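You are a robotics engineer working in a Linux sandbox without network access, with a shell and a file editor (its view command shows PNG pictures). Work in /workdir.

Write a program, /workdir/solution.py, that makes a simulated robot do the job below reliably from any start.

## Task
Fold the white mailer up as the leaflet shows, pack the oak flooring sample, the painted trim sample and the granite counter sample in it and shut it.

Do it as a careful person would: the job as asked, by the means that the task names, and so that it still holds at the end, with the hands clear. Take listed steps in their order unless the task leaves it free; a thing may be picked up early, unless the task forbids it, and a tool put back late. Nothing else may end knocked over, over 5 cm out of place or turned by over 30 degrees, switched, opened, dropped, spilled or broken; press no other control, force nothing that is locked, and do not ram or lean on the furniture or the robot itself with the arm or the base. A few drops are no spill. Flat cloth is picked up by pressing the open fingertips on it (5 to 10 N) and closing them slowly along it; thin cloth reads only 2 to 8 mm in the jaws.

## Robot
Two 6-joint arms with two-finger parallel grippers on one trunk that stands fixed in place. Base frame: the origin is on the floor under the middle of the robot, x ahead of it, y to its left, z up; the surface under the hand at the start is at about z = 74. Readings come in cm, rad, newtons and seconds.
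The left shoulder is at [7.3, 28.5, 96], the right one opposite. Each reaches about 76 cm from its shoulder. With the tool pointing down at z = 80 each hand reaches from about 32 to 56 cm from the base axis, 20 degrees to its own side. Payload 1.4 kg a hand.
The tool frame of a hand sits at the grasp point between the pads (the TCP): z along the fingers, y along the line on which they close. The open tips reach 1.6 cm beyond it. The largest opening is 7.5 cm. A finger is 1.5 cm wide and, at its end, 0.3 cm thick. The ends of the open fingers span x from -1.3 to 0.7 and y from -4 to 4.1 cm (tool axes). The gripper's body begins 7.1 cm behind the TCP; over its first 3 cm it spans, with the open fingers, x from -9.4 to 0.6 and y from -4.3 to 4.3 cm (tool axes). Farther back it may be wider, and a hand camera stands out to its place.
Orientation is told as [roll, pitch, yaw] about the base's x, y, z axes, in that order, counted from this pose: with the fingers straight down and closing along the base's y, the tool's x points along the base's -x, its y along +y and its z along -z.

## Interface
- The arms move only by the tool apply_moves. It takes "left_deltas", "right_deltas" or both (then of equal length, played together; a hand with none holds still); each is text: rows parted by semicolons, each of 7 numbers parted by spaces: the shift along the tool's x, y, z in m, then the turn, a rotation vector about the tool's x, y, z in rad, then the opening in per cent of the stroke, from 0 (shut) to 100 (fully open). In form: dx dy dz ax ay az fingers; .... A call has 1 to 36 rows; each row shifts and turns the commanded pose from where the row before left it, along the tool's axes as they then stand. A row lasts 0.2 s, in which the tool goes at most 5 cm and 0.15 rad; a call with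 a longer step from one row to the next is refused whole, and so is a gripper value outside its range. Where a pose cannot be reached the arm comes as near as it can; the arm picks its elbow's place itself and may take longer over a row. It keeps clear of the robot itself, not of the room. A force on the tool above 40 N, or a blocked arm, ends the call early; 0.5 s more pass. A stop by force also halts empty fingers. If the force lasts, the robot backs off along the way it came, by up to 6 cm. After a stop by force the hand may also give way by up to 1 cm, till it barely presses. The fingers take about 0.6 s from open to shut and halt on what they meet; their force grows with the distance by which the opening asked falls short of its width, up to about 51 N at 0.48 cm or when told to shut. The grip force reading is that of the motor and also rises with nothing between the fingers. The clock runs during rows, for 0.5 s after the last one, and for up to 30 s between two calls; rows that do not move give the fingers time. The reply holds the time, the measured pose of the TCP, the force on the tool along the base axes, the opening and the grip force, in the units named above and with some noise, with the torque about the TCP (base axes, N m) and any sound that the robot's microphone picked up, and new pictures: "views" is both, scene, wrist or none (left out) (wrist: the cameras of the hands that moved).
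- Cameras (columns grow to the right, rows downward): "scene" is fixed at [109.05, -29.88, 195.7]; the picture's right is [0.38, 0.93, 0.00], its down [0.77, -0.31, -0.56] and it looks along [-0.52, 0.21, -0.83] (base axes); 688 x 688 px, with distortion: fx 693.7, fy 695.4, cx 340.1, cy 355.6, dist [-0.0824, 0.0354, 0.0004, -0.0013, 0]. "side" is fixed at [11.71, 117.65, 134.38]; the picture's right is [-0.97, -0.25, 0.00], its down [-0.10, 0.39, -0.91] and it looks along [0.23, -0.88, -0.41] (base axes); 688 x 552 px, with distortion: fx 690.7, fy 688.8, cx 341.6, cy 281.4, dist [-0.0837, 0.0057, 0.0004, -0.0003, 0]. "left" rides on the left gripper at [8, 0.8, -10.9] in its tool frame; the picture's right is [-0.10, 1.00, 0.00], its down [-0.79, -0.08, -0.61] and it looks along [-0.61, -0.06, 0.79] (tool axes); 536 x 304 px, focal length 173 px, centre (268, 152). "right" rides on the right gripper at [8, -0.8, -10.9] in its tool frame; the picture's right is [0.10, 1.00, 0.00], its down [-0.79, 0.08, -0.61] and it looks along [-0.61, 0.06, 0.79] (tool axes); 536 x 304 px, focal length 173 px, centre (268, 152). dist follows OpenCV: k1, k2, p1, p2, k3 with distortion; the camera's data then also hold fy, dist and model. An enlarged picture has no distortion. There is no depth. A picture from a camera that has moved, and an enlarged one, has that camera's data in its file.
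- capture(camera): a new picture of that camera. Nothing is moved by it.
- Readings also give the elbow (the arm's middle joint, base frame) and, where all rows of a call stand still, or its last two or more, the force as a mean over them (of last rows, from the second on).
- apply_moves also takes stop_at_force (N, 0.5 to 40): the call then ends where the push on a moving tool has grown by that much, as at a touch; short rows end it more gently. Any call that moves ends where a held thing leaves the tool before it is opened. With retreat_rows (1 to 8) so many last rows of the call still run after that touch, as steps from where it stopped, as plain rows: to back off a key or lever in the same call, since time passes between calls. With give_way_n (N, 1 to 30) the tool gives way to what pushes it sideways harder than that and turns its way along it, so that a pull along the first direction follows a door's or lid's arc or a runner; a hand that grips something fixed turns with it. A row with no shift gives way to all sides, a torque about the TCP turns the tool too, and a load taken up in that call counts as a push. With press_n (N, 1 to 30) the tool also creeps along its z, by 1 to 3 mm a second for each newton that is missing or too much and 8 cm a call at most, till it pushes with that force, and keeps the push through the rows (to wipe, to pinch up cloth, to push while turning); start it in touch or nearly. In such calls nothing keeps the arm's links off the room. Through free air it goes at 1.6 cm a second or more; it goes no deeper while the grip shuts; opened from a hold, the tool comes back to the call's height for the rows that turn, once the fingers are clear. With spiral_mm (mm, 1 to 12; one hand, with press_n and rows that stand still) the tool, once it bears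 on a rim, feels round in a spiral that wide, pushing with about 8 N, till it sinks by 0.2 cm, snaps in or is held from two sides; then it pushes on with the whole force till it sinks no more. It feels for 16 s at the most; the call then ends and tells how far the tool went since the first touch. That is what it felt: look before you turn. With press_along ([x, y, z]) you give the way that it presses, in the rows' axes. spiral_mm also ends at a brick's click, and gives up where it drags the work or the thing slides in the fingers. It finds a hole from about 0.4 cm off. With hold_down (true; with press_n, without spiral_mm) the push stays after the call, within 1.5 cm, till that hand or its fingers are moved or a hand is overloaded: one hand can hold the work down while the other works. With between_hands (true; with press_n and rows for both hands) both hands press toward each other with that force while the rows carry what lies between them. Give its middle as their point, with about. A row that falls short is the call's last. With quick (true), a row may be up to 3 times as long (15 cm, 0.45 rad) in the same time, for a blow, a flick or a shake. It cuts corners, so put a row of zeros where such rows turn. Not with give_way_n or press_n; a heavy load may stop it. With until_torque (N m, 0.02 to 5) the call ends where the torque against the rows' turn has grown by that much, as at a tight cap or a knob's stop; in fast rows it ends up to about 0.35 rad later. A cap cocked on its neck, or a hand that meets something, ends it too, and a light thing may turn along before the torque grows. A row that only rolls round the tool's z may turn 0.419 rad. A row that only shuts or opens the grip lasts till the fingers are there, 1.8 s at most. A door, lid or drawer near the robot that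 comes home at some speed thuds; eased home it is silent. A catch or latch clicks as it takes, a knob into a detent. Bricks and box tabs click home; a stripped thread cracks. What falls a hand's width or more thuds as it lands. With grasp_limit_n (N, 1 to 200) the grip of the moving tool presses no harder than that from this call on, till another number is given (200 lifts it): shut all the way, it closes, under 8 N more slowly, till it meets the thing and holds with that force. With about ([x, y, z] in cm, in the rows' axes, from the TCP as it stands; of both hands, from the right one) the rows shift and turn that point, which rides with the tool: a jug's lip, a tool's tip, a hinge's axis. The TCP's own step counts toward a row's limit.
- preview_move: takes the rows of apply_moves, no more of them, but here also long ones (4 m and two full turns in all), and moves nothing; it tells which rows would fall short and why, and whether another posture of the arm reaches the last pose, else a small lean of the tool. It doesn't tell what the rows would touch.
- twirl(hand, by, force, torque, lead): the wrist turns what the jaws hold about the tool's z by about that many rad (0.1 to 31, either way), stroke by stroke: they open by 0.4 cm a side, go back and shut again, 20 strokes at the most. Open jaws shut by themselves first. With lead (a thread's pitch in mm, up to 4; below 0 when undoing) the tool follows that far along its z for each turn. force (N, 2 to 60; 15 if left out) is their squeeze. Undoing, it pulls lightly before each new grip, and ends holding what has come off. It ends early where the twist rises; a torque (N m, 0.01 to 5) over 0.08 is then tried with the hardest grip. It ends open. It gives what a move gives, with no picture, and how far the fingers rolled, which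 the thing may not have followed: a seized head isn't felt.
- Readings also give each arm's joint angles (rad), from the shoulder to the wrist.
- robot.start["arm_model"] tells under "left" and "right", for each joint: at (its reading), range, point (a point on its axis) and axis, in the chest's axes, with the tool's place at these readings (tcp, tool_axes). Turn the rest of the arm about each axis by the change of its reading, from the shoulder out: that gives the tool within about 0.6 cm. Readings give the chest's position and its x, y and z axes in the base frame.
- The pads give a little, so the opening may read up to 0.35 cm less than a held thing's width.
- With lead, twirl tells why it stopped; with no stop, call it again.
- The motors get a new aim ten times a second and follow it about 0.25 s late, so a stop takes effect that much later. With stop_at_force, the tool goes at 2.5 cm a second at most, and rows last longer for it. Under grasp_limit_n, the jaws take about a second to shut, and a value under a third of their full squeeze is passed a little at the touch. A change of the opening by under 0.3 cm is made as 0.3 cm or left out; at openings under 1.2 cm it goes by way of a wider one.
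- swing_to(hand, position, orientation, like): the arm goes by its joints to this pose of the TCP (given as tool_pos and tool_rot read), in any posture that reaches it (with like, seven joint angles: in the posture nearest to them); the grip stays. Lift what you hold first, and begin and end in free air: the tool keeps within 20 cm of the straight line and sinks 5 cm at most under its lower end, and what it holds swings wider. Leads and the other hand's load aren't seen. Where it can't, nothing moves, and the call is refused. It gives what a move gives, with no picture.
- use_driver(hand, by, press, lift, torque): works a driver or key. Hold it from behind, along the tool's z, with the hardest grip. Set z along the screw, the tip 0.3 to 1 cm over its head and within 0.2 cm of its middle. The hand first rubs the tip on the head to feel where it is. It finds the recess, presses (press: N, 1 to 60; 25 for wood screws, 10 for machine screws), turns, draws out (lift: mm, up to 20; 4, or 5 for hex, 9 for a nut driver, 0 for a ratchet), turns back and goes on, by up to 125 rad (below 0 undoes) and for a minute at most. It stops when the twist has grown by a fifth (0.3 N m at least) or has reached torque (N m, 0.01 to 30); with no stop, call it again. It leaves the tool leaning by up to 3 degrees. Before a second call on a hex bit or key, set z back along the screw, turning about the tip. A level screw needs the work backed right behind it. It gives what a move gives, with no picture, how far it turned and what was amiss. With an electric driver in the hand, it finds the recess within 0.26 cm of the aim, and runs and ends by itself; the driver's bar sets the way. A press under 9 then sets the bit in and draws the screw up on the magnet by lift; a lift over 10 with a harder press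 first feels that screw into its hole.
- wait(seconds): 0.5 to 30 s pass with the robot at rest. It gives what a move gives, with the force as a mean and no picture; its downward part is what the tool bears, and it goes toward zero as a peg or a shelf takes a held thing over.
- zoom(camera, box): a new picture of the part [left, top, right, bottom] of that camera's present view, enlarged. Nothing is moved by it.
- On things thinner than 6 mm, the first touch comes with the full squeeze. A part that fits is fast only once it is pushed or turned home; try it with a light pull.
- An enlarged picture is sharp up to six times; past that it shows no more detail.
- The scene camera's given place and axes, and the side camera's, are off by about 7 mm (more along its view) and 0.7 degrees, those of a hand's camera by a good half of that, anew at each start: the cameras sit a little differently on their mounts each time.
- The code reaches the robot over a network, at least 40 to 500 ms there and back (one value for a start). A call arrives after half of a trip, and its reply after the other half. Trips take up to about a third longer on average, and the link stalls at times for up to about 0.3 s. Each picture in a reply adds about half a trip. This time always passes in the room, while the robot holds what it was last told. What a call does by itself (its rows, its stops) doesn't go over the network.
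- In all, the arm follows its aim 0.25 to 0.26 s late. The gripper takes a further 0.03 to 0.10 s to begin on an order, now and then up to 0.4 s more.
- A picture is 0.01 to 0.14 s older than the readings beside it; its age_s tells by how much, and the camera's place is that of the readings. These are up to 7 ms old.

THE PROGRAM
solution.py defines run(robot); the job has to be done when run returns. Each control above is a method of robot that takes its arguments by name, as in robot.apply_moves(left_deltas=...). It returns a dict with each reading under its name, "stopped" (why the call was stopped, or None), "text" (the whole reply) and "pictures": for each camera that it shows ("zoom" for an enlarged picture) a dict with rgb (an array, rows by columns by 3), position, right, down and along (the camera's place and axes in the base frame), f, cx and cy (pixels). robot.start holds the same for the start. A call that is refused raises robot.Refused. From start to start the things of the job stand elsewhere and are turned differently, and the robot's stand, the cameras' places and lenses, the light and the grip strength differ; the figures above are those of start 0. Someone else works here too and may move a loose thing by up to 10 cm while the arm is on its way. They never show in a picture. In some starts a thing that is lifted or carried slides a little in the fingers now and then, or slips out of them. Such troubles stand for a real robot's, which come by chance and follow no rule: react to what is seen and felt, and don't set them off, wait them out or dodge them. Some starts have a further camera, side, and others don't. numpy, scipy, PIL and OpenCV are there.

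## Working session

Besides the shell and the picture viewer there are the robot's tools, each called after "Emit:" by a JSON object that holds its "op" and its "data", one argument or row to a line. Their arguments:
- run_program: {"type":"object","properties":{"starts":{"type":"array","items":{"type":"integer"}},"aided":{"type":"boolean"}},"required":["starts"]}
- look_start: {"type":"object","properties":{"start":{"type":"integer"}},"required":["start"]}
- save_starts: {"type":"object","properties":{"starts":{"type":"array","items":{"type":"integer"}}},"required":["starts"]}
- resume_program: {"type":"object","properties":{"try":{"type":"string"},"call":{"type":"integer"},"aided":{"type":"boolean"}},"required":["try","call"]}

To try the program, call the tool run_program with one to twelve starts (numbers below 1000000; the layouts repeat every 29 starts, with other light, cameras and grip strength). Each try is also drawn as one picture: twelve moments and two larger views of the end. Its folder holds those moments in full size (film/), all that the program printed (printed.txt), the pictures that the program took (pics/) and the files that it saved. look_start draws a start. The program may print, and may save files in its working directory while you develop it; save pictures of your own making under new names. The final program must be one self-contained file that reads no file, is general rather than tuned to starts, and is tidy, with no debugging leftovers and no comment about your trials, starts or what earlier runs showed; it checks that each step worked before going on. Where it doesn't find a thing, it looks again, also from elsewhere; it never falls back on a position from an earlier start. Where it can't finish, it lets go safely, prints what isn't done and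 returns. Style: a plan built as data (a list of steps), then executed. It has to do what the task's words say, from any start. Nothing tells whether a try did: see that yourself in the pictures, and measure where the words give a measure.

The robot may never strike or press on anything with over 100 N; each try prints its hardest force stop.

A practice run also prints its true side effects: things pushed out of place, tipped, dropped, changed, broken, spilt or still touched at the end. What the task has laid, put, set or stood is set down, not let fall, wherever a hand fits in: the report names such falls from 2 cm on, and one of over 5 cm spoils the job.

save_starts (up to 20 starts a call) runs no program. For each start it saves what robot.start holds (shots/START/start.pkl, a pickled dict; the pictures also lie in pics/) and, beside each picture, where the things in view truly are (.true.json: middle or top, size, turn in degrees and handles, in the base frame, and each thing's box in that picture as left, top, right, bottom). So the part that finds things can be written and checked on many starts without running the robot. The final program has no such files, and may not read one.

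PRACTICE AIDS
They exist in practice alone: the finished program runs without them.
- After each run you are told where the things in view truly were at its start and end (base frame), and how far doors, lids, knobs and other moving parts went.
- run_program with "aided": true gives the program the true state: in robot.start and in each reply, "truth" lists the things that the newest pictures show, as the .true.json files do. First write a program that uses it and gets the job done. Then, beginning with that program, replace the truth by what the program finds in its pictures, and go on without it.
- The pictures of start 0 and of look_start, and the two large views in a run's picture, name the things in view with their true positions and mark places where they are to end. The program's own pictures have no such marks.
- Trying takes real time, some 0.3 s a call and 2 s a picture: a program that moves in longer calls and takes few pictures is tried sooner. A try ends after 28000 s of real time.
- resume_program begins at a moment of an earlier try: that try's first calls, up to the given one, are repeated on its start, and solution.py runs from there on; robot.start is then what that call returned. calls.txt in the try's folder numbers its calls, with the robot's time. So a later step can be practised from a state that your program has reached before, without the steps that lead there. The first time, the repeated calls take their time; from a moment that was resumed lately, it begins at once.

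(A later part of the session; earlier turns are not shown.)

```bash
cd /workdir/dev; cat src/10_model.py src/20_arm.py
```

```text
"""Folds the white mailer, packs the three samples in it and shuts it.

Lengths are in cm, forces in N. The mailer's frame has its origin on the table under the middle
of its floor, X toward the lid and Y to the left. Moves are written for the left side and
mirrored for the right one.
"""
import re
from collections import namedtuple

import cv2
import numpy as np
from scipy.spatial.transform import Rotation

X, Y, Z = np.eye(3)
LEFT, RIGHT = 1, -1
SIDES = (LEFT, RIGHT)
NAME = {LEFT: "left", RIGHT: "right"}
TABLE = 74.0
CARD = 0.3


class Trouble(Exception):
    """A step did not come out as it should."""


def require(condition, otherwise):
    if not condition:
        raise Trouble(otherwise)


def sided(side, name):
    """A panel's full name: the side's own where there is one on each side."""
    return name if name in PANELS else NAME[side] + " " + name


def vec(*parts):
    return np.array(parts, float)


def unit(v):
    return v / np.linalg.norm(v)


def cos(degrees):
    return np.cos(np.radians(degrees))


def sin(degrees):
    return np.sin(np.radians(degrees))


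def cross(a, b):
    return np.array([a[1] * b[2] - a[2] * b[1], a[2] * b[0] - a[0] * b[2], a[0] * b[1] - a[1] * b[0]])


def rotation(vector):
    return cv2.Rodrigues(np.asarray(vector, float))[0]


def rotvec(matrix):
    return Rotation.from_matrix(matrix).as_rotvec()


def about(axis, degrees):
    return rotation(np.radians(degrees) * axis)


def wrapped(degrees, period=360):
    return (degrees + period / 2) % period - period / 2


# ---------------------------------------------------------------- the blank

Panel = namedtuple("Panel", "parent hinge axis outline")


def cut_blank():
    """The flat blank's panels, parents first; a positive angle about `axis` folds a panel up."""
    def both_halves(half):
        return half + [(x, -y) for x, y in half[::-1]]

    panels = {
        "floor": (None, (0, 0), Z, both_halves([(-5.4, 9.33), (5.4, 9.33)])),
        "front wall": ("floor", (-5.4, 0), Y,
                       both_halves([(-11.3, 0.4), (-11.7, 0.9), (-12.46, 1.15), (-12.46, 9), (-5.4, 9)])),
        "back wall": ("floor", (5.4, 0), -Y, both_halves([(5.4, 9), (12.46, 9)])),
        "lid": ("back wall", (12.46, 0), -Y, both_halves([(12.46, 8.2), (22.85, 8.2)])),
        "tuck": ("lid", (22.85, 0), -Y,
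                 both_halves([(22.85, 7.65), (27.5, 7.65), (28.45, 7.4), (29.15, 6.7), (29.4, 5.75)])),
    }
    ear = [(5.75, 9), (12.2, 9), (12.15, 11.5), (10.7, 13.85), (6.1, 13.85), (5.75, 13.5)]
    wing = [(12.85, 8.2), (22.3, 8.2), (20.2, 14.25), (17.3, 14.2), (15.5, 13), (14, 11.5), (13, 9.5)]
    inner = [(5.15, 17.11), (4.85, 23.8), (3.7, 23.8), (3.6, 24.15), (2, 24.15), (1.9, 23.8)]
    for side in SIDES:
        own = NAME[side] + " "
        for name, parent, outline in (
                ("front ear", "front wall", [(-x, y) for x, y in ear]),
                ("back ear", "back wall", ear),
                ("outer wall", "floor", [(-5.55, 9.33), (5.55, 9.33), (5.55, 16.43), (-5.55, 16.43)]),
                ("wall top", own + "outer wall", [(-5.2, 16.43), (5.2, 16.43), (5.2, 17.11), (-5.2, 17.11)]),
                ("inner wall", own + "wall top", inner + [(-x, y) for x, y in inner[::-1]]),
                ("wing", "lid", wing)):
            panels[own + name] = (parent, (0, side * outline[0][1]), side * X, [(x, side * y) for x, y in outline])
    return {name: Panel(parent, vec(*hinge, CARD / 2), axis, np.array([(x, y, CARD / 2) for x, y in outline]))
            for name, (parent, hinge, axis, outline) in panels.items()}


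PANELS = cut_blank()
PARTS = list(PANELS)
CREASES = PARTS[1:]
SLOTS = [np.array([(along * x, side * y, CARD / 2) for x, y in ((1.72, 8.33), (4, 8.33), (4, 8.78), (1.72, 8.78))])
         for along in SIDES for side in SIDES]


def panel_frames(place, angles):
    """The turns and shifts that take each panel from the flat blank to the base, given the creases' angles."""
    frames = {"floor": (about(Z, place[2]), vec(*place[:2], TABLE))}
    for name, angle in zip(CREASES, angles):
        panel = PANELS[name]
        turn, (parent_turn, parent_shift) = about(panel.axis, angle), frames[panel.parent]
        frames[name] = (parent_turn @ turn, parent_turn @ (panel.hinge - turn @ panel.hinge) + parent_shift)
    return [np.array(column) for column in zip(*frames.values())]


# ---------------------------------------------------------------- the arms

DOWN = np.diag([-1.0, 1.0, -1.0])
FINGERTIP = vec(0, 0, 1.6)
FULL_GAP = 7.5

Key = namedtuple("Key", "position turn gap push pace lever", defaults=[FINGERTIP])
Key.__doc__ = "A TCP pose, the jaws' gap, the force to exert, the cm per row on the way and the tool's point that exerts it."


class Arm:
    """Kinematics and joint springs of one arm, and what it was last told."""

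    UPPER, FORE, KINK, WRIST, TOOL = 26.4, 25.224, 0.2402, 7.41, vec(4.43, 0, 16.61)
    LOW = vec(-2.58, -1.535, 0.035, -1.535, -1.535, -2.059)
    HIGH = vec(2.58, 2.059, 3.054, 1.535, 1.535, 2.059)
    STIFFNESS = vec(7000, 6900, 6300, 1570, 1280, 1120)
    FRICTION = vec(30, 70, 65, 14, 12, 7)

    def __init__(self, side, reply):
        self.side, self.name, self.base = side, NAME[side], vec(6, 30 * side, 96)
        self.offset = np.zeros(6)
        self.trim = np.zeros(6)
        self.lead = np.zeros(6)
        self.read(reply)
        self.take_over(self.gap)
        if np.linalg.norm(rotvec(self.told[1] @ DOWN)) < 0.04:
            self.told = (self.told[0], DOWN)

    def read(self, reply):
        self.reading = (np.array(reply[self.name + "_tool_pos"], float),
                        Rotation.from_euler("xyz", reply[self.name + "_tool_rot"]).as_matrix() @ DOWN)
        self.joints = self.solve(*self.reading)[0]
        self.gap = reply[self.name + "_gripper_width"]
        self.force = np.array(reply[self.name + "_force"], float)

    def take_over(self, gap):
        """Goes on from where the arm stands."""
        self.told = self.reading
        self.key = Key(*self.pose(), gap, np.zeros(3), 3)
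        self.aim = self.joints + self.offset

    def fall_back(self, before, after, lack):
        """Goes on from a row that ended so many cm short."""
        (position, turn), self.key, self.aim = after
        step = position - before[0][0]
        self.told = (position - step * min(1, lack / (np.linalg.norm(step) + 1e-9)), turn)

    def pose(self):
        return self.chain(self.joints + self.offset)[:2]

    def chain(self, q):
        """The TCP's position and turn, and a point on each joint's axis with that axis."""
        out = vec(np.cos(q[0]), np.sin(q[0]), 0)
        across = vec(-out[1], out[0], 0)

        def ray(angle):
            return np.sin(angle) * out + np.cos(angle) * Z

        shoulder = self.base + 2 * out
        elbow = shoulder + self.UPPER * ray(q[1])
        pitch = elbow + self.FORE * ray(q[1] + q[2] - self.KINK)
        link, yaw_axis = ray(q[1:4].sum()), ray(q[1:4].sum() + np.pi / 2)
        wrist = pitch + self.WRIST * link
        z = np.cos(q[4]) * link + np.sin(q[4]) * cross(yaw_axis, link)
        x = np.cos(q[5]) * yaw_axis + np.sin(q[5]) * cross(z, yaw_axis)
        turn = np.column_stack([x, cross(z, x), z])
        return (wrist + turn @ self.TOOL, turn, np.array([self.base, shoulder, elbow, pitch, wrist, wrist]),
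                np.array([Z, across, across, across, yaw_axis, z]))

    def solve(self, position, turn):
        """The joint angles of a pose, and by how many rad they keep off the nearest limit."""
        wrist, z = position - turn @ self.TOOL - self.base, turn[:, 2]
        swing = np.arctan2(wrist[1], wrist[0])
        out = vec(np.cos(swing), np.sin(swing), 0)
        yaw = -np.arcsin(np.clip(z @ vec(-out[1], out[0], 0), -1, 1))
        dip = np.arctan2(z @ out, z[2]) % (2 * np.pi)
        yaw_axis = np.cos(dip) * out - np.sin(dip) * Z
        roll = np.arctan2(turn[:, 0] @ cross(z, yaw_axis), turn[:, 0] @ yaw_axis)
        far, high = wrist @ out - 2 - self.WRIST * np.sin(dip), wrist[2] - self.WRIST * np.cos(dip)
        span = np.hypot(far, high)
        bend = np.arccos(np.clip((span ** 2 - self.UPPER ** 2 - self.FORE ** 2) / (2 * self.UPPER * self.FORE), -1, 1))
        lift = np.arctan2(far, high) - np.arctan2(self.FORE * np.sin(bend), self.UPPER + self.FORE * np.cos(bend))
        q = vec(swing, lift, bend + self.KINK, dip - lift - bend - self.KINK, yaw, roll)
        return q, min((q - self.LOW).min(), (self.HIGH - q).min(), (self.UPPER + self.FORE - span) / 10)

    def torques(self, q, key):
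        position, turn, points, axes = self.chain(q)
        return np.cross(axes, position + turn @ key.lever - points) @ key.push

    def row(self, key):
        """The row that brings the true hand to the key, allowing for soft joints and their friction."""
        q = self.solve(key.position, key.turn)[0]
        slack = self.FRICTION / self.STIFFNESS
        self.lead = np.clip(self.lead + q - self.aim, -slack, slack)
        order = q - self.offset + self.trim + self.lead + self.torques(q, key) / self.STIFFNESS
        position, turn = self.chain(np.clip(order, self.LOW + 0.01, self.HIGH - 0.01))[:2]
        shift, spin = self.told[1].T @ (position - self.told[0]), rotvec(self.told[1].T @ turn)
        shift, spin = (np.round(v * min(1, most / (np.linalg.norm(v) + 1e-9)), 5)
                       for v, most in ((shift / 100, 0.049), (spin, 0.148)))
        self.told = (self.told[0] + self.told[1] @ shift * 100, self.told[1] @ rotation(spin))
        self.key, self.aim = key, q
        return " ".join("%.5f" % v for v in (*shift, *spin)) + " %.1f" % min(100, 100 * key.gap / FULL_GAP)

    def between(self, keys):
        """One key for each row on straight lines through the keys."""
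        rows, last = [], self.key
        for key in keys:
            spin = rotvec(last.turn.T @ key.turn)
            count = int(max(1, *np.ceil([np.linalg.norm(key.position - last.position) / key.pace - 1e-6,
                                         np.linalg.norm(spin) / 0.13, np.linalg.norm(key.push - last.push) / 6,
                                         abs(key.gap - last.gap) / 2.6])))
            for share in np.arange(1, count + 1) / count:
                position, gap, push = (a + (b - a) * share for a, b in (
                    (last.position, key.position), (last.gap, key.gap), (last.push, key.push)))
                rows.append(key._replace(position=position, turn=last.turn @ rotation(spin * share), gap=gap, push=push))
            last = key
        return rows

    def swing(self, start, end):
        """Keys from one pose to another by the joints."""
        a, b = self.solve(start.position, start.turn)[0], self.solve(end.position, end.turn)[0]
        coarse = [self.chain(q)[:2] for q in np.linspace(a, b, 9)]
        count = int(1 + 8 * max(max(np.linalg.norm(p - q) / 4.2, np.linalg.norm(rotvec(r.T @ s)) / 0.125)
                                for (p, r), (q, s) in zip(coarse, coarse[1:])))
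        return [Key(*self.chain(a + (b - a) * share)[:2], start.gap + (end.gap - start.gap) * share, end.push, 4.5)
                for share in np.arange(1, count + 1) / count]


class Rig:
    """Plays keys on the two arms."""

    def __init__(self, robot):
        self.robot, self.reply, self.clicks = robot, robot.start, 0
        self.arms = {side: Arm(side, robot.start) for side in SIDES}

    def take(self, reply):
        self.reply = reply
        self.clicks += (reply.get("heard") or "").count("click")
        for arm in self.arms.values():
            arm.read(reply)
        return reply

    def move(self, paths, carrying=False, **options):
        """Plays a list of keys on each of the given sides, together.

        Card that gives way in the jaws ends a call like a lost load; unless a load is carried, the move goes on.
        """
        rows = {side: self.arms[side].between(keys) for side, keys in paths.items()}
        count = max(map(len, rows.values()))
        rows = {side: keys + keys[-1:] * (count - len(keys)) for side, keys in rows.items()}
        for first in range(0, count, 36):
            deltas, trail = {}, {}
            for side, keys in rows.items():
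                arm = self.arms[side]
                trail[side], texts = [(arm.told, arm.key, arm.aim)], []
                for key in keys[first:first + 36]:
                    texts.append(arm.row(key))
                    trail[side].append((arm.told, arm.key, arm.aim))
                deltas[NAME[side] + "_deltas"] = ";".join(texts)
            reply = self.take(self.robot.apply_moves(**deltas, **options))
            if reply["stopped"]:
                for side in rows:
                    self.arms[side].take_over(self.arms[side].key.gap)
                given = re.search(r"row (\d+).*held thing left", reply["stopped"])
                if carrying or not given:
                    raise Trouble(reply["stopped"])
                done = min(first + int(given[1]), count - 1)
                for side, keys in rows.items():
                    self.arms[side].key = keys[done]
                return self.move({side: keys[done:] for side, keys in rows.items()}, count == 1, **options)
            short = re.findall(r"(left|right) hand out of reach.*?row (\d+).*?short by ([\d.]+) cm", reply["text"])
            if short:
                row = min(int(number) for _, number, _ in short)
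                for side in rows:
                    lack = sum(float(cm) for name, _, cm in short if name == NAME[side])
                    self.arms[side].fall_back(trail[side][row - 1], trail[side][row], lack)
                raise Trouble("the %s hand fell short" % short[0][0])

    def settle(self, side):
        """In free air, takes up what the arm lacks to its key."""
        arm = self.arms[side]
        if arm.aim[2] > 0.75:
            arm.trim = np.clip(arm.trim + 0.8 * (arm.aim - arm.joints - arm.offset), -0.05, 0.05)

    def wait(self, seconds):
        self.take(self.robot.wait(seconds=seconds))
```

```bash
cd /workdir/dev; cat src/25_view.py src/30_eyes.py
```

```text
# ---------------------------------------------------------------- fitting the blank to pictures

# A state holds the mailer's place, its creases' angles, the errors of each arm's joint readings (degrees)
# and those of the fixed camera's axes (degrees) and place.
PLACE, ANGLES = slice(0, 3), slice(3, 19)
ERRORS = {LEFT: slice(19, 25), RIGHT: slice(25, 31), "scene": slice(31, 37)}
ENTRY = {name: ANGLES.start + number for number, name in enumerate(CREASES)}
STATE_SIZE = 37


def blank_labels():
    """A map of the flat blank, 20 cells to the cm, that holds each panel's number (255 beside it)."""
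    labels = np.full((1200, 1200), 255, np.uint8)
    for number, panel in enumerate(PANELS.values()):
        cv2.fillPoly(labels, [np.int32(np.round(panel.outline[:, :2] * 20 + 600))], number)
    return labels


def label_at(points):
    cells = np.clip(np.round(points[..., :2] * 20 + 600), 0, 1199).astype(int)
    return LABELS[cells[..., 1], cells[..., 0]]


def lineage(name):
    return [] if name is None else [name] + lineage(PANELS[name].parent)


def rim_marks():
    """Points along the panels' rims: place, outward direction, panel and whether they lie on its crease."""
    marks = []
    rims = [(number, panel.outline, 1) for number, panel in enumerate(PANELS.values())] + [(0, slot, -1) for slot in SLOTS]
    for number, outline, sense in rims:
        sense *= np.sign(cv2.contourArea(np.float32(outline[:, :2]), True))
        for start, end in zip(outline, np.roll(outline, -1, 0)):
            out, count = sense * cross(unit(end - start), Z), max(1, round(np.linalg.norm(end - start) / 0.7))
            for point in start + np.outer((np.arange(count) + 0.5) / count, end - start):
                beside = label_at(point + 0.12 * out)
                if beside in (255, number) or PARTS[beside] == PANELS[PARTS[number]].parent:
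                    marks.append((point, out, number, beside < number))
    return [np.array(column) for column in zip(*marks)]


LABELS = blank_labels()
MARK_POINT, MARK_OUT, MARK_PANEL, MARK_CREASE = rim_marks()
MOVED_BY = np.array([[True] * 3 + [crease in lineage(name) for crease in CREASES] for name in PARTS])
HINGES, HINGE_AXES = (np.array([getattr(panel, part) for panel in PANELS.values()]) for part in ("hinge", "axis"))


def apply(turns, vectors):
    return np.einsum("nij,nj->ni", turns, vectors)


def screws(points, axes):
    """The spin and the shift of the origin for one degree about each axis through its point."""
    return np.radians(np.hstack([axes, np.cross(points, axes)]))


def corners(*spans):
    return np.array(np.meshgrid(*spans)).reshape(3, -1).T


def arm_solids(arm, joints):
    """Clouds of points whose hulls cover an arm."""
    position, turn, points, _ = arm.chain(joints)
    finger = np.vstack([corners((-0.6, 0.55), (0, 0.3), 1.6), corners((-9.4, 0.6), (0, 2.1), -4.5)]) + arm.gap / 2 * Y
    hand = [finger, finger * (1, -1, 1), corners((-9.4, 0.6), (-4.3, 4.3), (-7.8, -4.5)),
            corners((-9.4, -1.5), (-3, 3), (-20, -7.8)), corners((-2, 9), (-0.9, 0.9), (-12.7, -11.7)),
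            corners((7.3, 10.2), (-2, 2), (-13.2, -10.3))]
    links = [np.vstack([end + corners(*[(-3.2, 3.2)] * 3) for end in ends]) for ends in zip(points[:4], points[1:])]
    return [position + part @ turn.T for part in hand], links


CELL = 0.5
GRID = np.dstack([*np.meshgrid(np.arange(0, 100, CELL), np.arange(-75, 75, CELL), indexing="ij"), np.full((200, 300), TABLE)])
Sight = namedtuple("Sight", "marks pixels normals steps slopes")
Sight.__doc__ = "The marks in view: their pixels, the edges' normals, the pixels in a step and the steps per unit of the state."


class View:
    """An undistorted picture and its camera, whose place is corrected by one part of the state."""

    def __init__(self, picture, position, axes, part, errors):
        self.rgb, self.f, self.centre = picture["rgb"], picture["f"], vec(picture["cx"], picture["cy"])
        self.position, self.axes, self.part, self.errors = position, axes, part, errors
        red, green, blue = cv2.split(np.log(cv2.GaussianBlur(np.float32(self.rgb), (0, 0), 0.7) + 12))
        self.features = np.dstack([blue - red, blue])
        self.colours = np.dstack([blue - red, green - 0.6 * red - 0.4 * blue, green])
        self.clear = np.ones(self.rgb.shape[:2], np.float32)

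    def camera(self, state):
        spin, shift = np.split(state[self.part] @ self.errors, 2)
        return self.position + cross(spin, self.position) + shift, rotation(spin) @ self.axes

    def project(self, points, state):
        """The points' pixels and depths."""
        position, axes = self.camera(state)
        local = (points - position) @ axes
        return local[..., :2] / np.maximum(local[..., 2:], 0.5) * self.f + self.centre, local[..., 2]

    def hide(self, solids, state, margin):
        """Leaves out the parts of the picture that the solids cover."""
        for solid in solids:
            pixels, depths = self.project(solid, state)
            if depths.max() > 1:
                hull = cv2.convexHull(np.int32(pixels))
                cv2.fillConvexPoly(self.clear, hull, 0)
                cv2.polylines(self.clear, [hull], True, 0, int(min(40, 3 + 2 * margin * self.f / np.abs(depths).mean())))

    def sample(self, image, pixels):
        """The image's values at a table of pixels; zero beside it."""
        if not pixels.size:
            return np.zeros(pixels.shape[:2] + image.shape[2:])
        return cv2.remap(image, np.float32(pixels), None, cv2.INTER_LINEAR)

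    def table(self, state, height):
        """The table's cells at a height: their blueness, greenness and brightness beside the wood's, and their weights."""
        pixels, depths = self.project(GRID + height * Z, state)
        colours, shown = self.sample(self.colours, pixels), (self.sample(self.clear, pixels) > 0.99) & (depths > 3)
        near = colours[shown & (np.abs(GRID[..., 0] - 42) < 20) & (np.abs(GRID[..., 1]) < 55)]
        if len(near) < 200:
            return colours, np.zeros(shown.shape)
        near = near[near[:, 2] > np.median(near[:, 2]) - 0.5]
        wood = np.median(near[near[:, 0] < np.percentile(near[:, 0], 25) + 0.15], 0)
        distances = np.linalg.norm(GRID - self.position, axis=2)
        return colours - wood, shown * np.minimum(8, self.f / distances * (self.position[2] - TABLE) / distances)

    def sight(self, state, chosen):
        """Works out where the chosen marks should show, on the card's face toward the camera."""
        turns, shifts = panel_frames(state[PLACE], state[ANGLES])
        position, axes = self.camera(state)
        bends = np.r_[0, state[ANGLES]][MARK_PANEL] * MARK_CREASE
        marks = np.flatnonzero(chosen & (~MARK_CREASE | (np.abs(bends) > 25)))
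        panels, eyes = MARK_PANEL[marks], np.einsum("nji,nj->ni", turns, position - shifts)
        face = np.sign(eyes[panels, 2:] - CARD / 2) * CARD / 2
        flat = MARK_POINT[marks] + face * (Z - MARK_OUT[marks] * np.clip(bends[marks, None] / 90, -1, 1))
        points, outs = apply(turns[panels], flat) + shifts[panels], apply(turns[panels], MARK_OUT[marks])
        pixels, depths = self.project(points, state)

        local = np.einsum("nji,nmj->nmi", turns, points - shifts[:, None])
        drop = eyes[:, None, 2] - local[..., 2]
        share = (eyes[:, None, 2] - CARD / 2) / np.where(drop == 0, 1e-9, drop)
        pierced = label_at(eyes[:, None] + share[..., None] * (local - eyes[:, None])) == np.arange(len(PARTS))[:, None]
        covered = (pierced & (share > 0) & ((1 - share) * depths > 0.4)).any(0)

        across = np.cross(points - position, np.cross(turns[panels, :, 2], outs))
        across *= np.sign(np.sum(across * outs, 1, keepdims=True))
        length = np.linalg.norm(across @ axes[:, :2], axis=1, keepdims=True) + 1e-9
        steps = np.maximum(1, 0.09 * self.f / np.maximum(depths, 1))
        pull = across / length * (self.f / np.maximum(depths, 1) / steps)[:, None]
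        wrench = np.hstack([np.cross(points, pull), pull])
        motions = screws(apply(turns, HINGES) + shifts, apply(turns, HINGE_AXES))
        slopes = np.zeros((len(marks), STATE_SIZE))
        slopes[:, :ANGLES.stop] = np.hstack([pull[:, :2], wrench @ motions.T]) * MOVED_BY[panels]
        slopes[:, self.part] = -wrench @ self.errors.T
        shown = ~covered & (depths > 2) & (length[:, 0] > 0.25 * depths) & (self.sample(self.clear, pixels[None])[0] > 0.99)
        return Sight(*(part[shown] for part in (marks, pixels, across @ axes[:, :2] / length, steps, slopes)))

    def edges(self, sight, span):
        """How much each step along the marks' normals, out to the span, looks like the card's rim (0 to 1)."""
        normals = (sight.normals * sight.steps[:, None])[:, None]
        line = sight.pixels[:, None] + np.arange(-span - 1, span + 2)[:, None] * normals
        one, two = (self.sample(self.features, line + way * normals[..., ::-1] * (1, -1)) for way in (1.5, -1.5))
        drop, skew = (one + two)[:, :-2] / 2 - (one + two)[:, 2:] / 2, np.abs(one - two)[:, 1:-1]
        rise = np.where(MARK_CREASE[sight.marks, None, None], (0.7, 1), (0, 0.5))
        strength = np.maximum(0, np.maximum(drop, -rise * drop) - 0.8 * skew) @ (1.5, 1)
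        clear = self.sample(self.clear, line) > 0.99
        return np.tanh(strength / 0.4) * (clear[:, :-2] & clear[:, 2:])


def peaks(edges):
    """The steps of each row's strongest edges, and their strengths."""
    before, here, after = edges[:, :-2], edges[:, 1:-1], edges[:, 2:]
    strengths = here * ((here > before) & (here >= after))
    steps = np.arange(here.shape[1]) - here.shape[1] // 2 + (after - before) / np.maximum(1e-3, 4 * here - 2 * (before + after))
    best = np.argsort(-strengths, axis=1)[:, :5]
    return np.take_along_axis(steps, best, 1), np.take_along_axis(strengths, best, 1)


CLUTTER, TRUST = 0.12, 0.3
DICE = np.random.default_rng(0).normal(size=(40, STATE_SIZE)) * np.linspace(0, 1.6, 40)[:, None]


def refine(views, state, mean, covariance, chosen, tries=1):
    """Moves the state to where the marks best meet the pictures' edges; gives it with its new covariance.

    With several tries, starts scattered like the covariance are each drawn to edges ever nearer, and the best one wins.
    """
    sights = [view.sight(state, chosen) for view in views]
    found = [peaks(view.edges(sight, 36 if tries > 1 else 10)) for view, sight in zip(views, sights)]
    slopes, steps, strengths = (np.vstack(part) for part in ([sight.slopes for sight in sights], *zip(*found)))
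    prior, spread = np.linalg.inv(covariance), np.sum(slopes @ covariance * slopes, 1)
    shifts = DICE[:tries] @ np.linalg.cholesky(covariance).T
    for haze in (0.2, 0.1, 0.04, 0.015, 0.005, 0, 0) if tries > 1 else (0.01, 0, 0):
        blur = 1.2 + np.minimum(haze * spread, 60)
        misses = steps - (shifts @ slopes.T)[..., None]
        fits = strengths * np.exp(-misses ** 2 / (2 * blur[:, None]))
        weights = TRUST * fits / ((CLUTTER + fits.sum(2)) * blur)[..., None]
        information = prior + (slopes.T * weights.sum(2)[:, None]) @ slopes
        wanted = np.sum(weights * steps, 2) @ slopes + prior @ (mean - state)
        shifts = np.linalg.solve(information, wanted[..., None])[..., 0]
    strays = state + shifts - mean
    best = np.argmax(TRUST * np.log(CLUTTER + fits.sum(2)).sum(1) - np.sum(strays @ prior * strays, 1) / 2)
    return state + shifts[best], np.linalg.inv(information[best])


def support(views, state, chosen):
    """The chosen marks in view, and how well each is met by an edge (0 to 1)."""
    sights = [view.sight(state, chosen) for view in views]
    return (np.concatenate([sight.marks for sight in sights]),
            np.concatenate([(view.edges(sight, 2) * (0.5, 0.9, 1, 0.9, 0.5)).max(1) for view, sight in zip(views, sights)]))


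def merit(met):
    return TRUST * np.log((CLUTTER + met) / 0.3).sum()


def scan(views, state, crease, spread, chosen):
    """The state with one crease at the angle that the pictures bear out best; a wall's top shares the inner wall's bend."""
    way = np.mean([np.eye(STATE_SIZE)[ENTRY[name]] for name in (crease, crease.replace("inner wall", "wall top"))], 0)
    return state + way * max(np.arange(-3.2 * spread, 3.2 * spread, 3.5),
                             key=lambda change: merit(support(views, state + change * way, chosen)[1]) - (change / spread) ** 2 / 2)


# ---------------------------------------------------------------- finding things on the table

Sample = namedtuple("Sample", "length width colour")
THICKNESS = 1.6
SAMPLES = {"oak flooring sample": Sample(10, 5.4, "oak"), "painted trim sample": Sample(9, 5.4, "sage"),
           "granite counter sample": Sample(7.6, 5, "grey")}
COLOURS = {"wood": ((0, 0, 0), (0.11, 0.03, 0.5)), "grey": ((0.42, 0, 0), (0.14, 0.045, 0.6)),
           "oak": ((-0.08, -0.075, -0.5), (0.25, 0.03, 0.4)), "sage": ((0.47, 0.12, 0), (0.14, 0.05, 0.5))}


def likeness(colours, kind):
    mean, spread = COLOURS[kind]
    return np.exp(-np.sum(((colours - mean) / spread) ** 2, 2) / 2)


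def placed(points, place):
    return np.asarray(points)[..., :2] @ about(Z, place[2])[:2, :2].T + place[:2]


def sample_outline(name):
    return vec((1, 1), (-1, 1), (-1, -1), (1, -1)) * SAMPLES[name][:2] / 2


def footprint(outlines, margin=0.0, origin=GRID[0, 0, :2], shape=GRID.shape[:2]):
    """The table's cells that the outlines, grown by the margin, cover."""
    cells = np.zeros(shape, np.uint8)
    for outline in outlines:
        cv2.fillPoly(cells, [np.int32(np.round((outline[:, 1::-1] - origin[::-1]) / CELL * 16))], 1, shift=4)
    return cv2.distanceTransform(1 - cells, cv2.DIST_L2, 5) * CELL <= margin


def matches(evidence, outlines):
    """For each cell: how well a patch of these outlines round it, with a clear rim, agrees with the evidence (-1 to 1)."""
    half = int(min(45, np.abs(np.vstack(outlines)).max()) / CELL) + 6
    body, grown = (footprint(outlines, margin, vec(-half, -half) * CELL, (2 * half + 1,) * 2) for margin in (0, 2))
    rim = grown & ~body
    return cv2.filter2D(np.float32(evidence), -1, np.float32(body / body.sum() - rim / rim.sum()) / 2, borderType=cv2.BORDER_CONSTANT)


def best_place(scores, turns, near, radius):
    """The place and score of the peak in the maps, one for each turn, within a radius of a point."""
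    scores = np.array(scores) * (np.linalg.norm(GRID[..., :2] - near[:2], axis=2) < radius)
    top = np.unravel_index(scores.argmax(), scores.shape)
    close = np.argwhere(scores >= scores[top] - 0.025)
    close = close[np.abs(close[:, 1:] - top[1:]).max(1) < 4]
    turn = turns[top[0]] + wrapped(turns[close[:, 0]] - turns[top[0]], 180).mean()
    return vec(*GRID[close[:, 1], close[:, 2], :2].mean(0), turn), scores[top]


def shadow(state, camera):
    """The panels' outlines as a camera sees them against the table, from the mailer's place."""
    outlines = [panel.outline @ turn.T + shift for panel, turn, shift in zip(PANELS.values(), *panel_frames(state[PLACE], state[ANGLES]))]
    return [(camera + (points - camera) * (camera[2] - TABLE) / np.maximum(2, camera[2] - points[:, 2:]))[:, :2] - state[:2]
            for points in outlines]


def camera_axes(picture):
    return Rotation.from_matrix(np.column_stack([picture[axis] for axis in ("right", "down", "along")])).as_matrix()


def mount_error(picture, position, axes, gap):
    """How far a hand's camera sits off its given place in the tool's axes, by the open fingertips; None if they don't show."""
    centre, equations = vec(picture["cx"], picture["cy"]), []
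    for finger in SIDES:
        tip = (vec(0.55, finger * (gap / 2 + 0.17), 1.6) - position) @ axes
        left, top = np.round(tip[:2] / tip[2] * picture["f"] + centre).astype(int) - 14
        patch = cv2.resize(np.float32(picture["rgb"][top:top + 29, left:left + 29, 0]), None, fx=4, fy=4, interpolation=cv2.INTER_CUBIC)
        dark, light = np.percentile(patch, (4, 70))
        blobs = cv2.connectedComponents(np.uint8(patch < (dark + light) / 2))[1]
        rows, columns = np.nonzero(blobs == np.bincount(blobs[-1], blobs[-1] > 0).argmax())
        if light < 2 * dark or rows.min() == 0:
            return None
        u, v = (vec(columns[rows < rows.min() + 6].mean(), rows.min() + 4) / 4 - 0.375 + (left, top) - centre) / picture["f"]
        equations += [(1, 0, -u, tip[0] - u * tip[2]), (0, 1, -v, tip[1] - v * tip[2])]
    error, misfit = np.linalg.lstsq(np.array(equations)[:, :3], np.array(equations)[:, 3], rcond=None)[:2]
    return axes @ error if misfit[0] < 0.02 else None


Fit = namedtuple("Fit", "merit share state covariance doubts")
Fit.__doc__ = "A fit's merit, the share of the cut edges that it meets, its result and the creases whose panels it misses."


class Eyes:
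    """Keeps track of the mailer, the samples, the free table and the errors of the arms' readings."""

    JOINT_ERROR = vec(0.5, 0.5, 0.6, 1.2, 1.1, 1.6)
    DRIFT = np.r_[1.2, 1.2, 4, np.full(len(CREASES), 2), np.tile(0.4 * JOINT_ERROR, 2), np.full(6, 0.02)]

    def __init__(self, rig):
        self.rig, self.views, self.tables, self.samples = rig, [], [], {}
        self.state = np.r_[38, np.zeros(STATE_SIZE - 1)]
        self.covariance = np.diag(np.r_[self.DRIFT[PLACE], np.ones(len(CREASES)), np.tile(self.JOINT_ERROR, 2), [0.7] * 5, 1.5] ** 2)
        self.scene = rig.robot.start["pictures"]["scene"]
        self.mounts, self.mount_errors = {}, {side: [] for side in SIDES}
        for side, arm in rig.arms.items():
            picture, (position, turn) = rig.robot.start["pictures"][arm.name], arm.reading
            self.mounts[side] = (picture["position"] - position) @ turn, turn.T @ camera_axes(picture)
            self.hand_view(side, picture)

    @property
    def place(self):
        return self.state[PLACE].copy()

    def angle(self, crease, side=None):
        return self.state[ENTRY[sided(side, crease)]]

    def rolled(self, side):
        return sum(self.angle(crease, side) for crease in ("outer wall", "wall top", "inner wall")) > 200

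    def inner_rise(self, side):
        """How steeply an inner wall's edge stands off the flat side's last crease."""
        turn, shift = (frames[PARTS.index(sided(side, "inner wall"))] for frames in panel_frames(np.zeros(3), self.state[ANGLES]))
        _, y, z = turn @ vec(0, side * 23.8, 0) + shift
        return np.degrees(np.arctan2(z - TABLE, side * y - 16.9))

    def rims(self):
        """Points along all the mailer's edges."""
        turns, shifts = panel_frames(self.place, self.state[ANGLES])
        return apply(turns[MARK_PANEL], MARK_POINT) + shifts[MARK_PANEL]

    def hand_view(self, side, picture):
        arm, (position, axes), errors = self.rig.arms[side], self.mounts[side], self.mount_errors[side]
        error = mount_error(picture, position, axes, arm.gap) if arm.gap > 7 else None
        errors += [] if error is None else [error]
        shift = camera_axes(picture) @ axes.T @ np.median(errors or [np.zeros(3)], 0)
        return View(picture, picture["position"] + shift, camera_axes(picture), ERRORS[side], screws(*arm.chain(arm.joints)[2:]))

    def scene_view(self, middle, radius):
        """The fixed camera's view of a ball."""
        scene, axes = self.scene, camera_axes(self.scene)
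        local = (middle - scene["position"]) @ axes
        box = np.r_[local[:2] - radius, local[:2] + radius] / local[2] * scene["f"] + (scene["cx"], scene["cy"]) * 2
        box = np.clip(box, (0, 0, 60, 60), np.tile(scene["rgb"].shape[1::-1], 2) - (60, 60, 0, 0))
        picture = self.rig.robot.zoom(camera="scene", box=[int(edge) for edge in box])["pictures"]["zoom"]
        errors = np.vstack([screws(np.tile(scene["position"], (3, 1)), axes.T), np.hstack([np.zeros((3, 3)), axes.T])])
        return View(picture, scene["position"], axes, ERRORS["scene"], errors)

    def shoot(self, middle, radius):
        self.views = [self.hand_view(side, self.rig.robot.capture(camera=NAME[side])["pictures"][NAME[side]]) for side in SIDES]
        self.views.append(self.scene_view(middle, radius))
        self.hide_arms()

    def hide_arms(self):
        for side, arm in self.rig.arms.items():
            hand, links = arm_solids(arm, arm.joints + np.radians(self.state[ERRORS[side]]))
            for view in self.views:
                if view.part == ERRORS[side]:
                    view.hide(hand[:4], self.state, 0.3)
                else:
                    view.hide(hand + links, self.state, 0.8)

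    def outside(self):
        """The marks that no rolled side has swallowed."""
        return ~np.isin(MARK_PANEL, [PARTS.index(sided(side, name)) for side in SIDES if self.rolled(side)
                                     for name in ("front ear", "back ear", "inner wall")])

    def fit(self, mean, covariance, singly=False):
        """Fits the steady panels to the views, all at once or singly, then tries the loose creases' angles, then fits all."""
        def steady(creases):
            return self.outside() & ~MOVED_BY[:, [ENTRY[crease] for crease in creases]].any(1)[MARK_PANEL]

        spreads = np.sqrt(np.diag(covariance))
        loose = [crease for crease in CREASES if spreads[ENTRY[crease]] > 12 and "top" not in crease]
        state, narrowed = mean, covariance
        for views in [[view] for view in self.views[::-1]] if singly else [self.views]:
            state, narrowed = refine(views, state, state, narrowed, steady(loose), len(DICE))
        state = refine(self.views, state, mean, covariance, steady(loose))[0]
        for number, crease in enumerate(loose):
            chosen = steady(loose[number + 1:]) & MOVED_BY[MARK_PANEL, ENTRY[crease]]
            state = scan(self.views, state, crease, spreads[ENTRY[crease]], chosen)
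        for _ in range(3):
            state, narrowed = refine(self.views, state, mean, covariance, self.outside())
        marks, met = support(self.views, state, self.outside())
        cut = ~MARK_CREASE[marks]
        seen, missed = (np.bincount(MARK_PANEL[marks], weights, len(PARTS)) for weights in (cut, cut & (met < 0.2)))
        return Fit(merit(met), 1 - (missed.sum() + 10) / (seen.sum() + 10), state, narrowed, (missed > 0.5 * seen + 4)[1:])

    def search(self, radius, turns):
        """The mailer's place by its white patch on the table, in the views from well above it."""
        turns, scores = np.arange(-turns, turns + 1, 5), 0
        height = self.rims()[:, 2].max() - TABLE
        for view in self.views:
            if view.position[2] - TABLE > min(45, 15 + 2 * height):
                colours, weights = view.table(self.state, CARD)
                evidence = (likeness(colours, "grey") - likeness(colours, "wood")) * (weights > 0.5)
                scores += np.array([matches(evidence, shadow(self.state + turn * np.eye(STATE_SIZE)[2], view.position)) for turn in turns])
        return best_place(scores, self.place[2] + turns, self.place, radius)[0]

    def expect(self, crease, angle, spread):
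        """Notes that a crease has been worked: about where it should stand, give or take the spread."""
        entry = ENTRY[crease]
        self.covariance[entry] = self.covariance[:, entry] = 0
        self.state[entry], self.covariance[entry, entry] = angle, spread ** 2

    def expect_at(self, place):
        """Notes where the mailer should have got to; the further it has gone, the less sure that is."""
        self.covariance[PLACE, PLACE] += np.diag(((place - self.place) / 4) ** 2)
        self.state[PLACE] = place

    def update(self, radius, turns):
        """Fits the mailer to the views, near its last place or else anywhere within the radius; tells whether it shows."""
        def best(*fits):
            return max(fits, key=lambda fit: fit.merit)

        def at(place):
            return np.r_[place, self.state[PLACE.stop:]]

        covariance = self.covariance + np.diag(self.DRIFT ** 2)
        fit = best(self.fit(self.state, covariance), self.fit(self.state, covariance, True))
        if fit.share < 0.75:
            places = [self.search(radius, turns), fit.state[PLACE], *(self.place + vec((3, 0, 0), (-3, 0, 0), (0, 3, 0), (0, -3, 0)))]
            fit = best(fit, *(self.fit(at(place), covariance, True) for place in places))
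        if fit.doubts.any():
            covariance[ANGLES, ANGLES] += np.diag(fit.doubts * 22 ** 2)
            again = self.fit(at(fit.state[PLACE]), covariance)
            fit = best(fit, again._replace(merit=again.merit - 3))
        return self.accept(fit)

    def accept(self, fit):
        if fit.share > 0.55:
            self.state, self.covariance = fit.state, fit.covariance
            for side, arm in self.rig.arms.items():
                arm.offset = np.radians(self.state[ERRORS[side]])
        return fit.share > 0.55

    def look(self):
        self.shoot(vec(*placed((5, 0), self.place), TABLE + 5), 30)
        return self.update(15, 30)

    def survey(self):
        """Looks over the whole table, and keeps the views for finding things on it."""
        self.shoot(vec(45, 0, TABLE), 65)
        seen = self.update(100, 180)
        self.tables += [(view, self.state.copy()) for view in self.views]
        return seen

    def find(self, name, tables, near, radius):
        """Notes a sample's place on the table beside the mailer, if the views show it within the radius."""
        total = weight = 0
        for view, state in tables:
            colours, weights = view.table(state, 0.65 * THICKNESS)
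            own, wood = likeness(colours, SAMPLES[name].colour), likeness(colours, "wood")
            mailer = footprint([outline + state[:2] for outline in shadow(state, view.position)]) & (likeness(colours, "grey") > own / 2)
            total, weight = total + weights ** 2 * np.where(mailer, -1, (own - wood) / (own + wood + 0.1)), weight + weights ** 2
        turns = np.arange(0, 180, 5)
        scores = [matches(total / (weight + 0.2), [placed(sample_outline(name), (0, 0, turn))]) for turn in turns]
        place, score = best_place(scores, turns, near, radius)
        if score > 0.4:
            self.samples[name] = place
        return score > 0.4

    def find_again(self, name):
        return self.find(name, [(view, self.state) for view in self.views], self.samples[name], 13)

    def free_table(self):
        """The cells where some view shows bare wood, the mailer or a sample."""
        free = footprint([placed(panel.outline, self.place) for panel in PANELS.values()]
                         + [placed(sample_outline(name), place) for name, place in self.samples.items()], 2)
        for view, state in self.tables:
            colours, weights = view.table(state, 0)
            free |= (likeness(colours, "wood") > 0.4) & (weights > 0.7)
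        return cv2.medianBlur(np.uint8(free), 7) > 0
```

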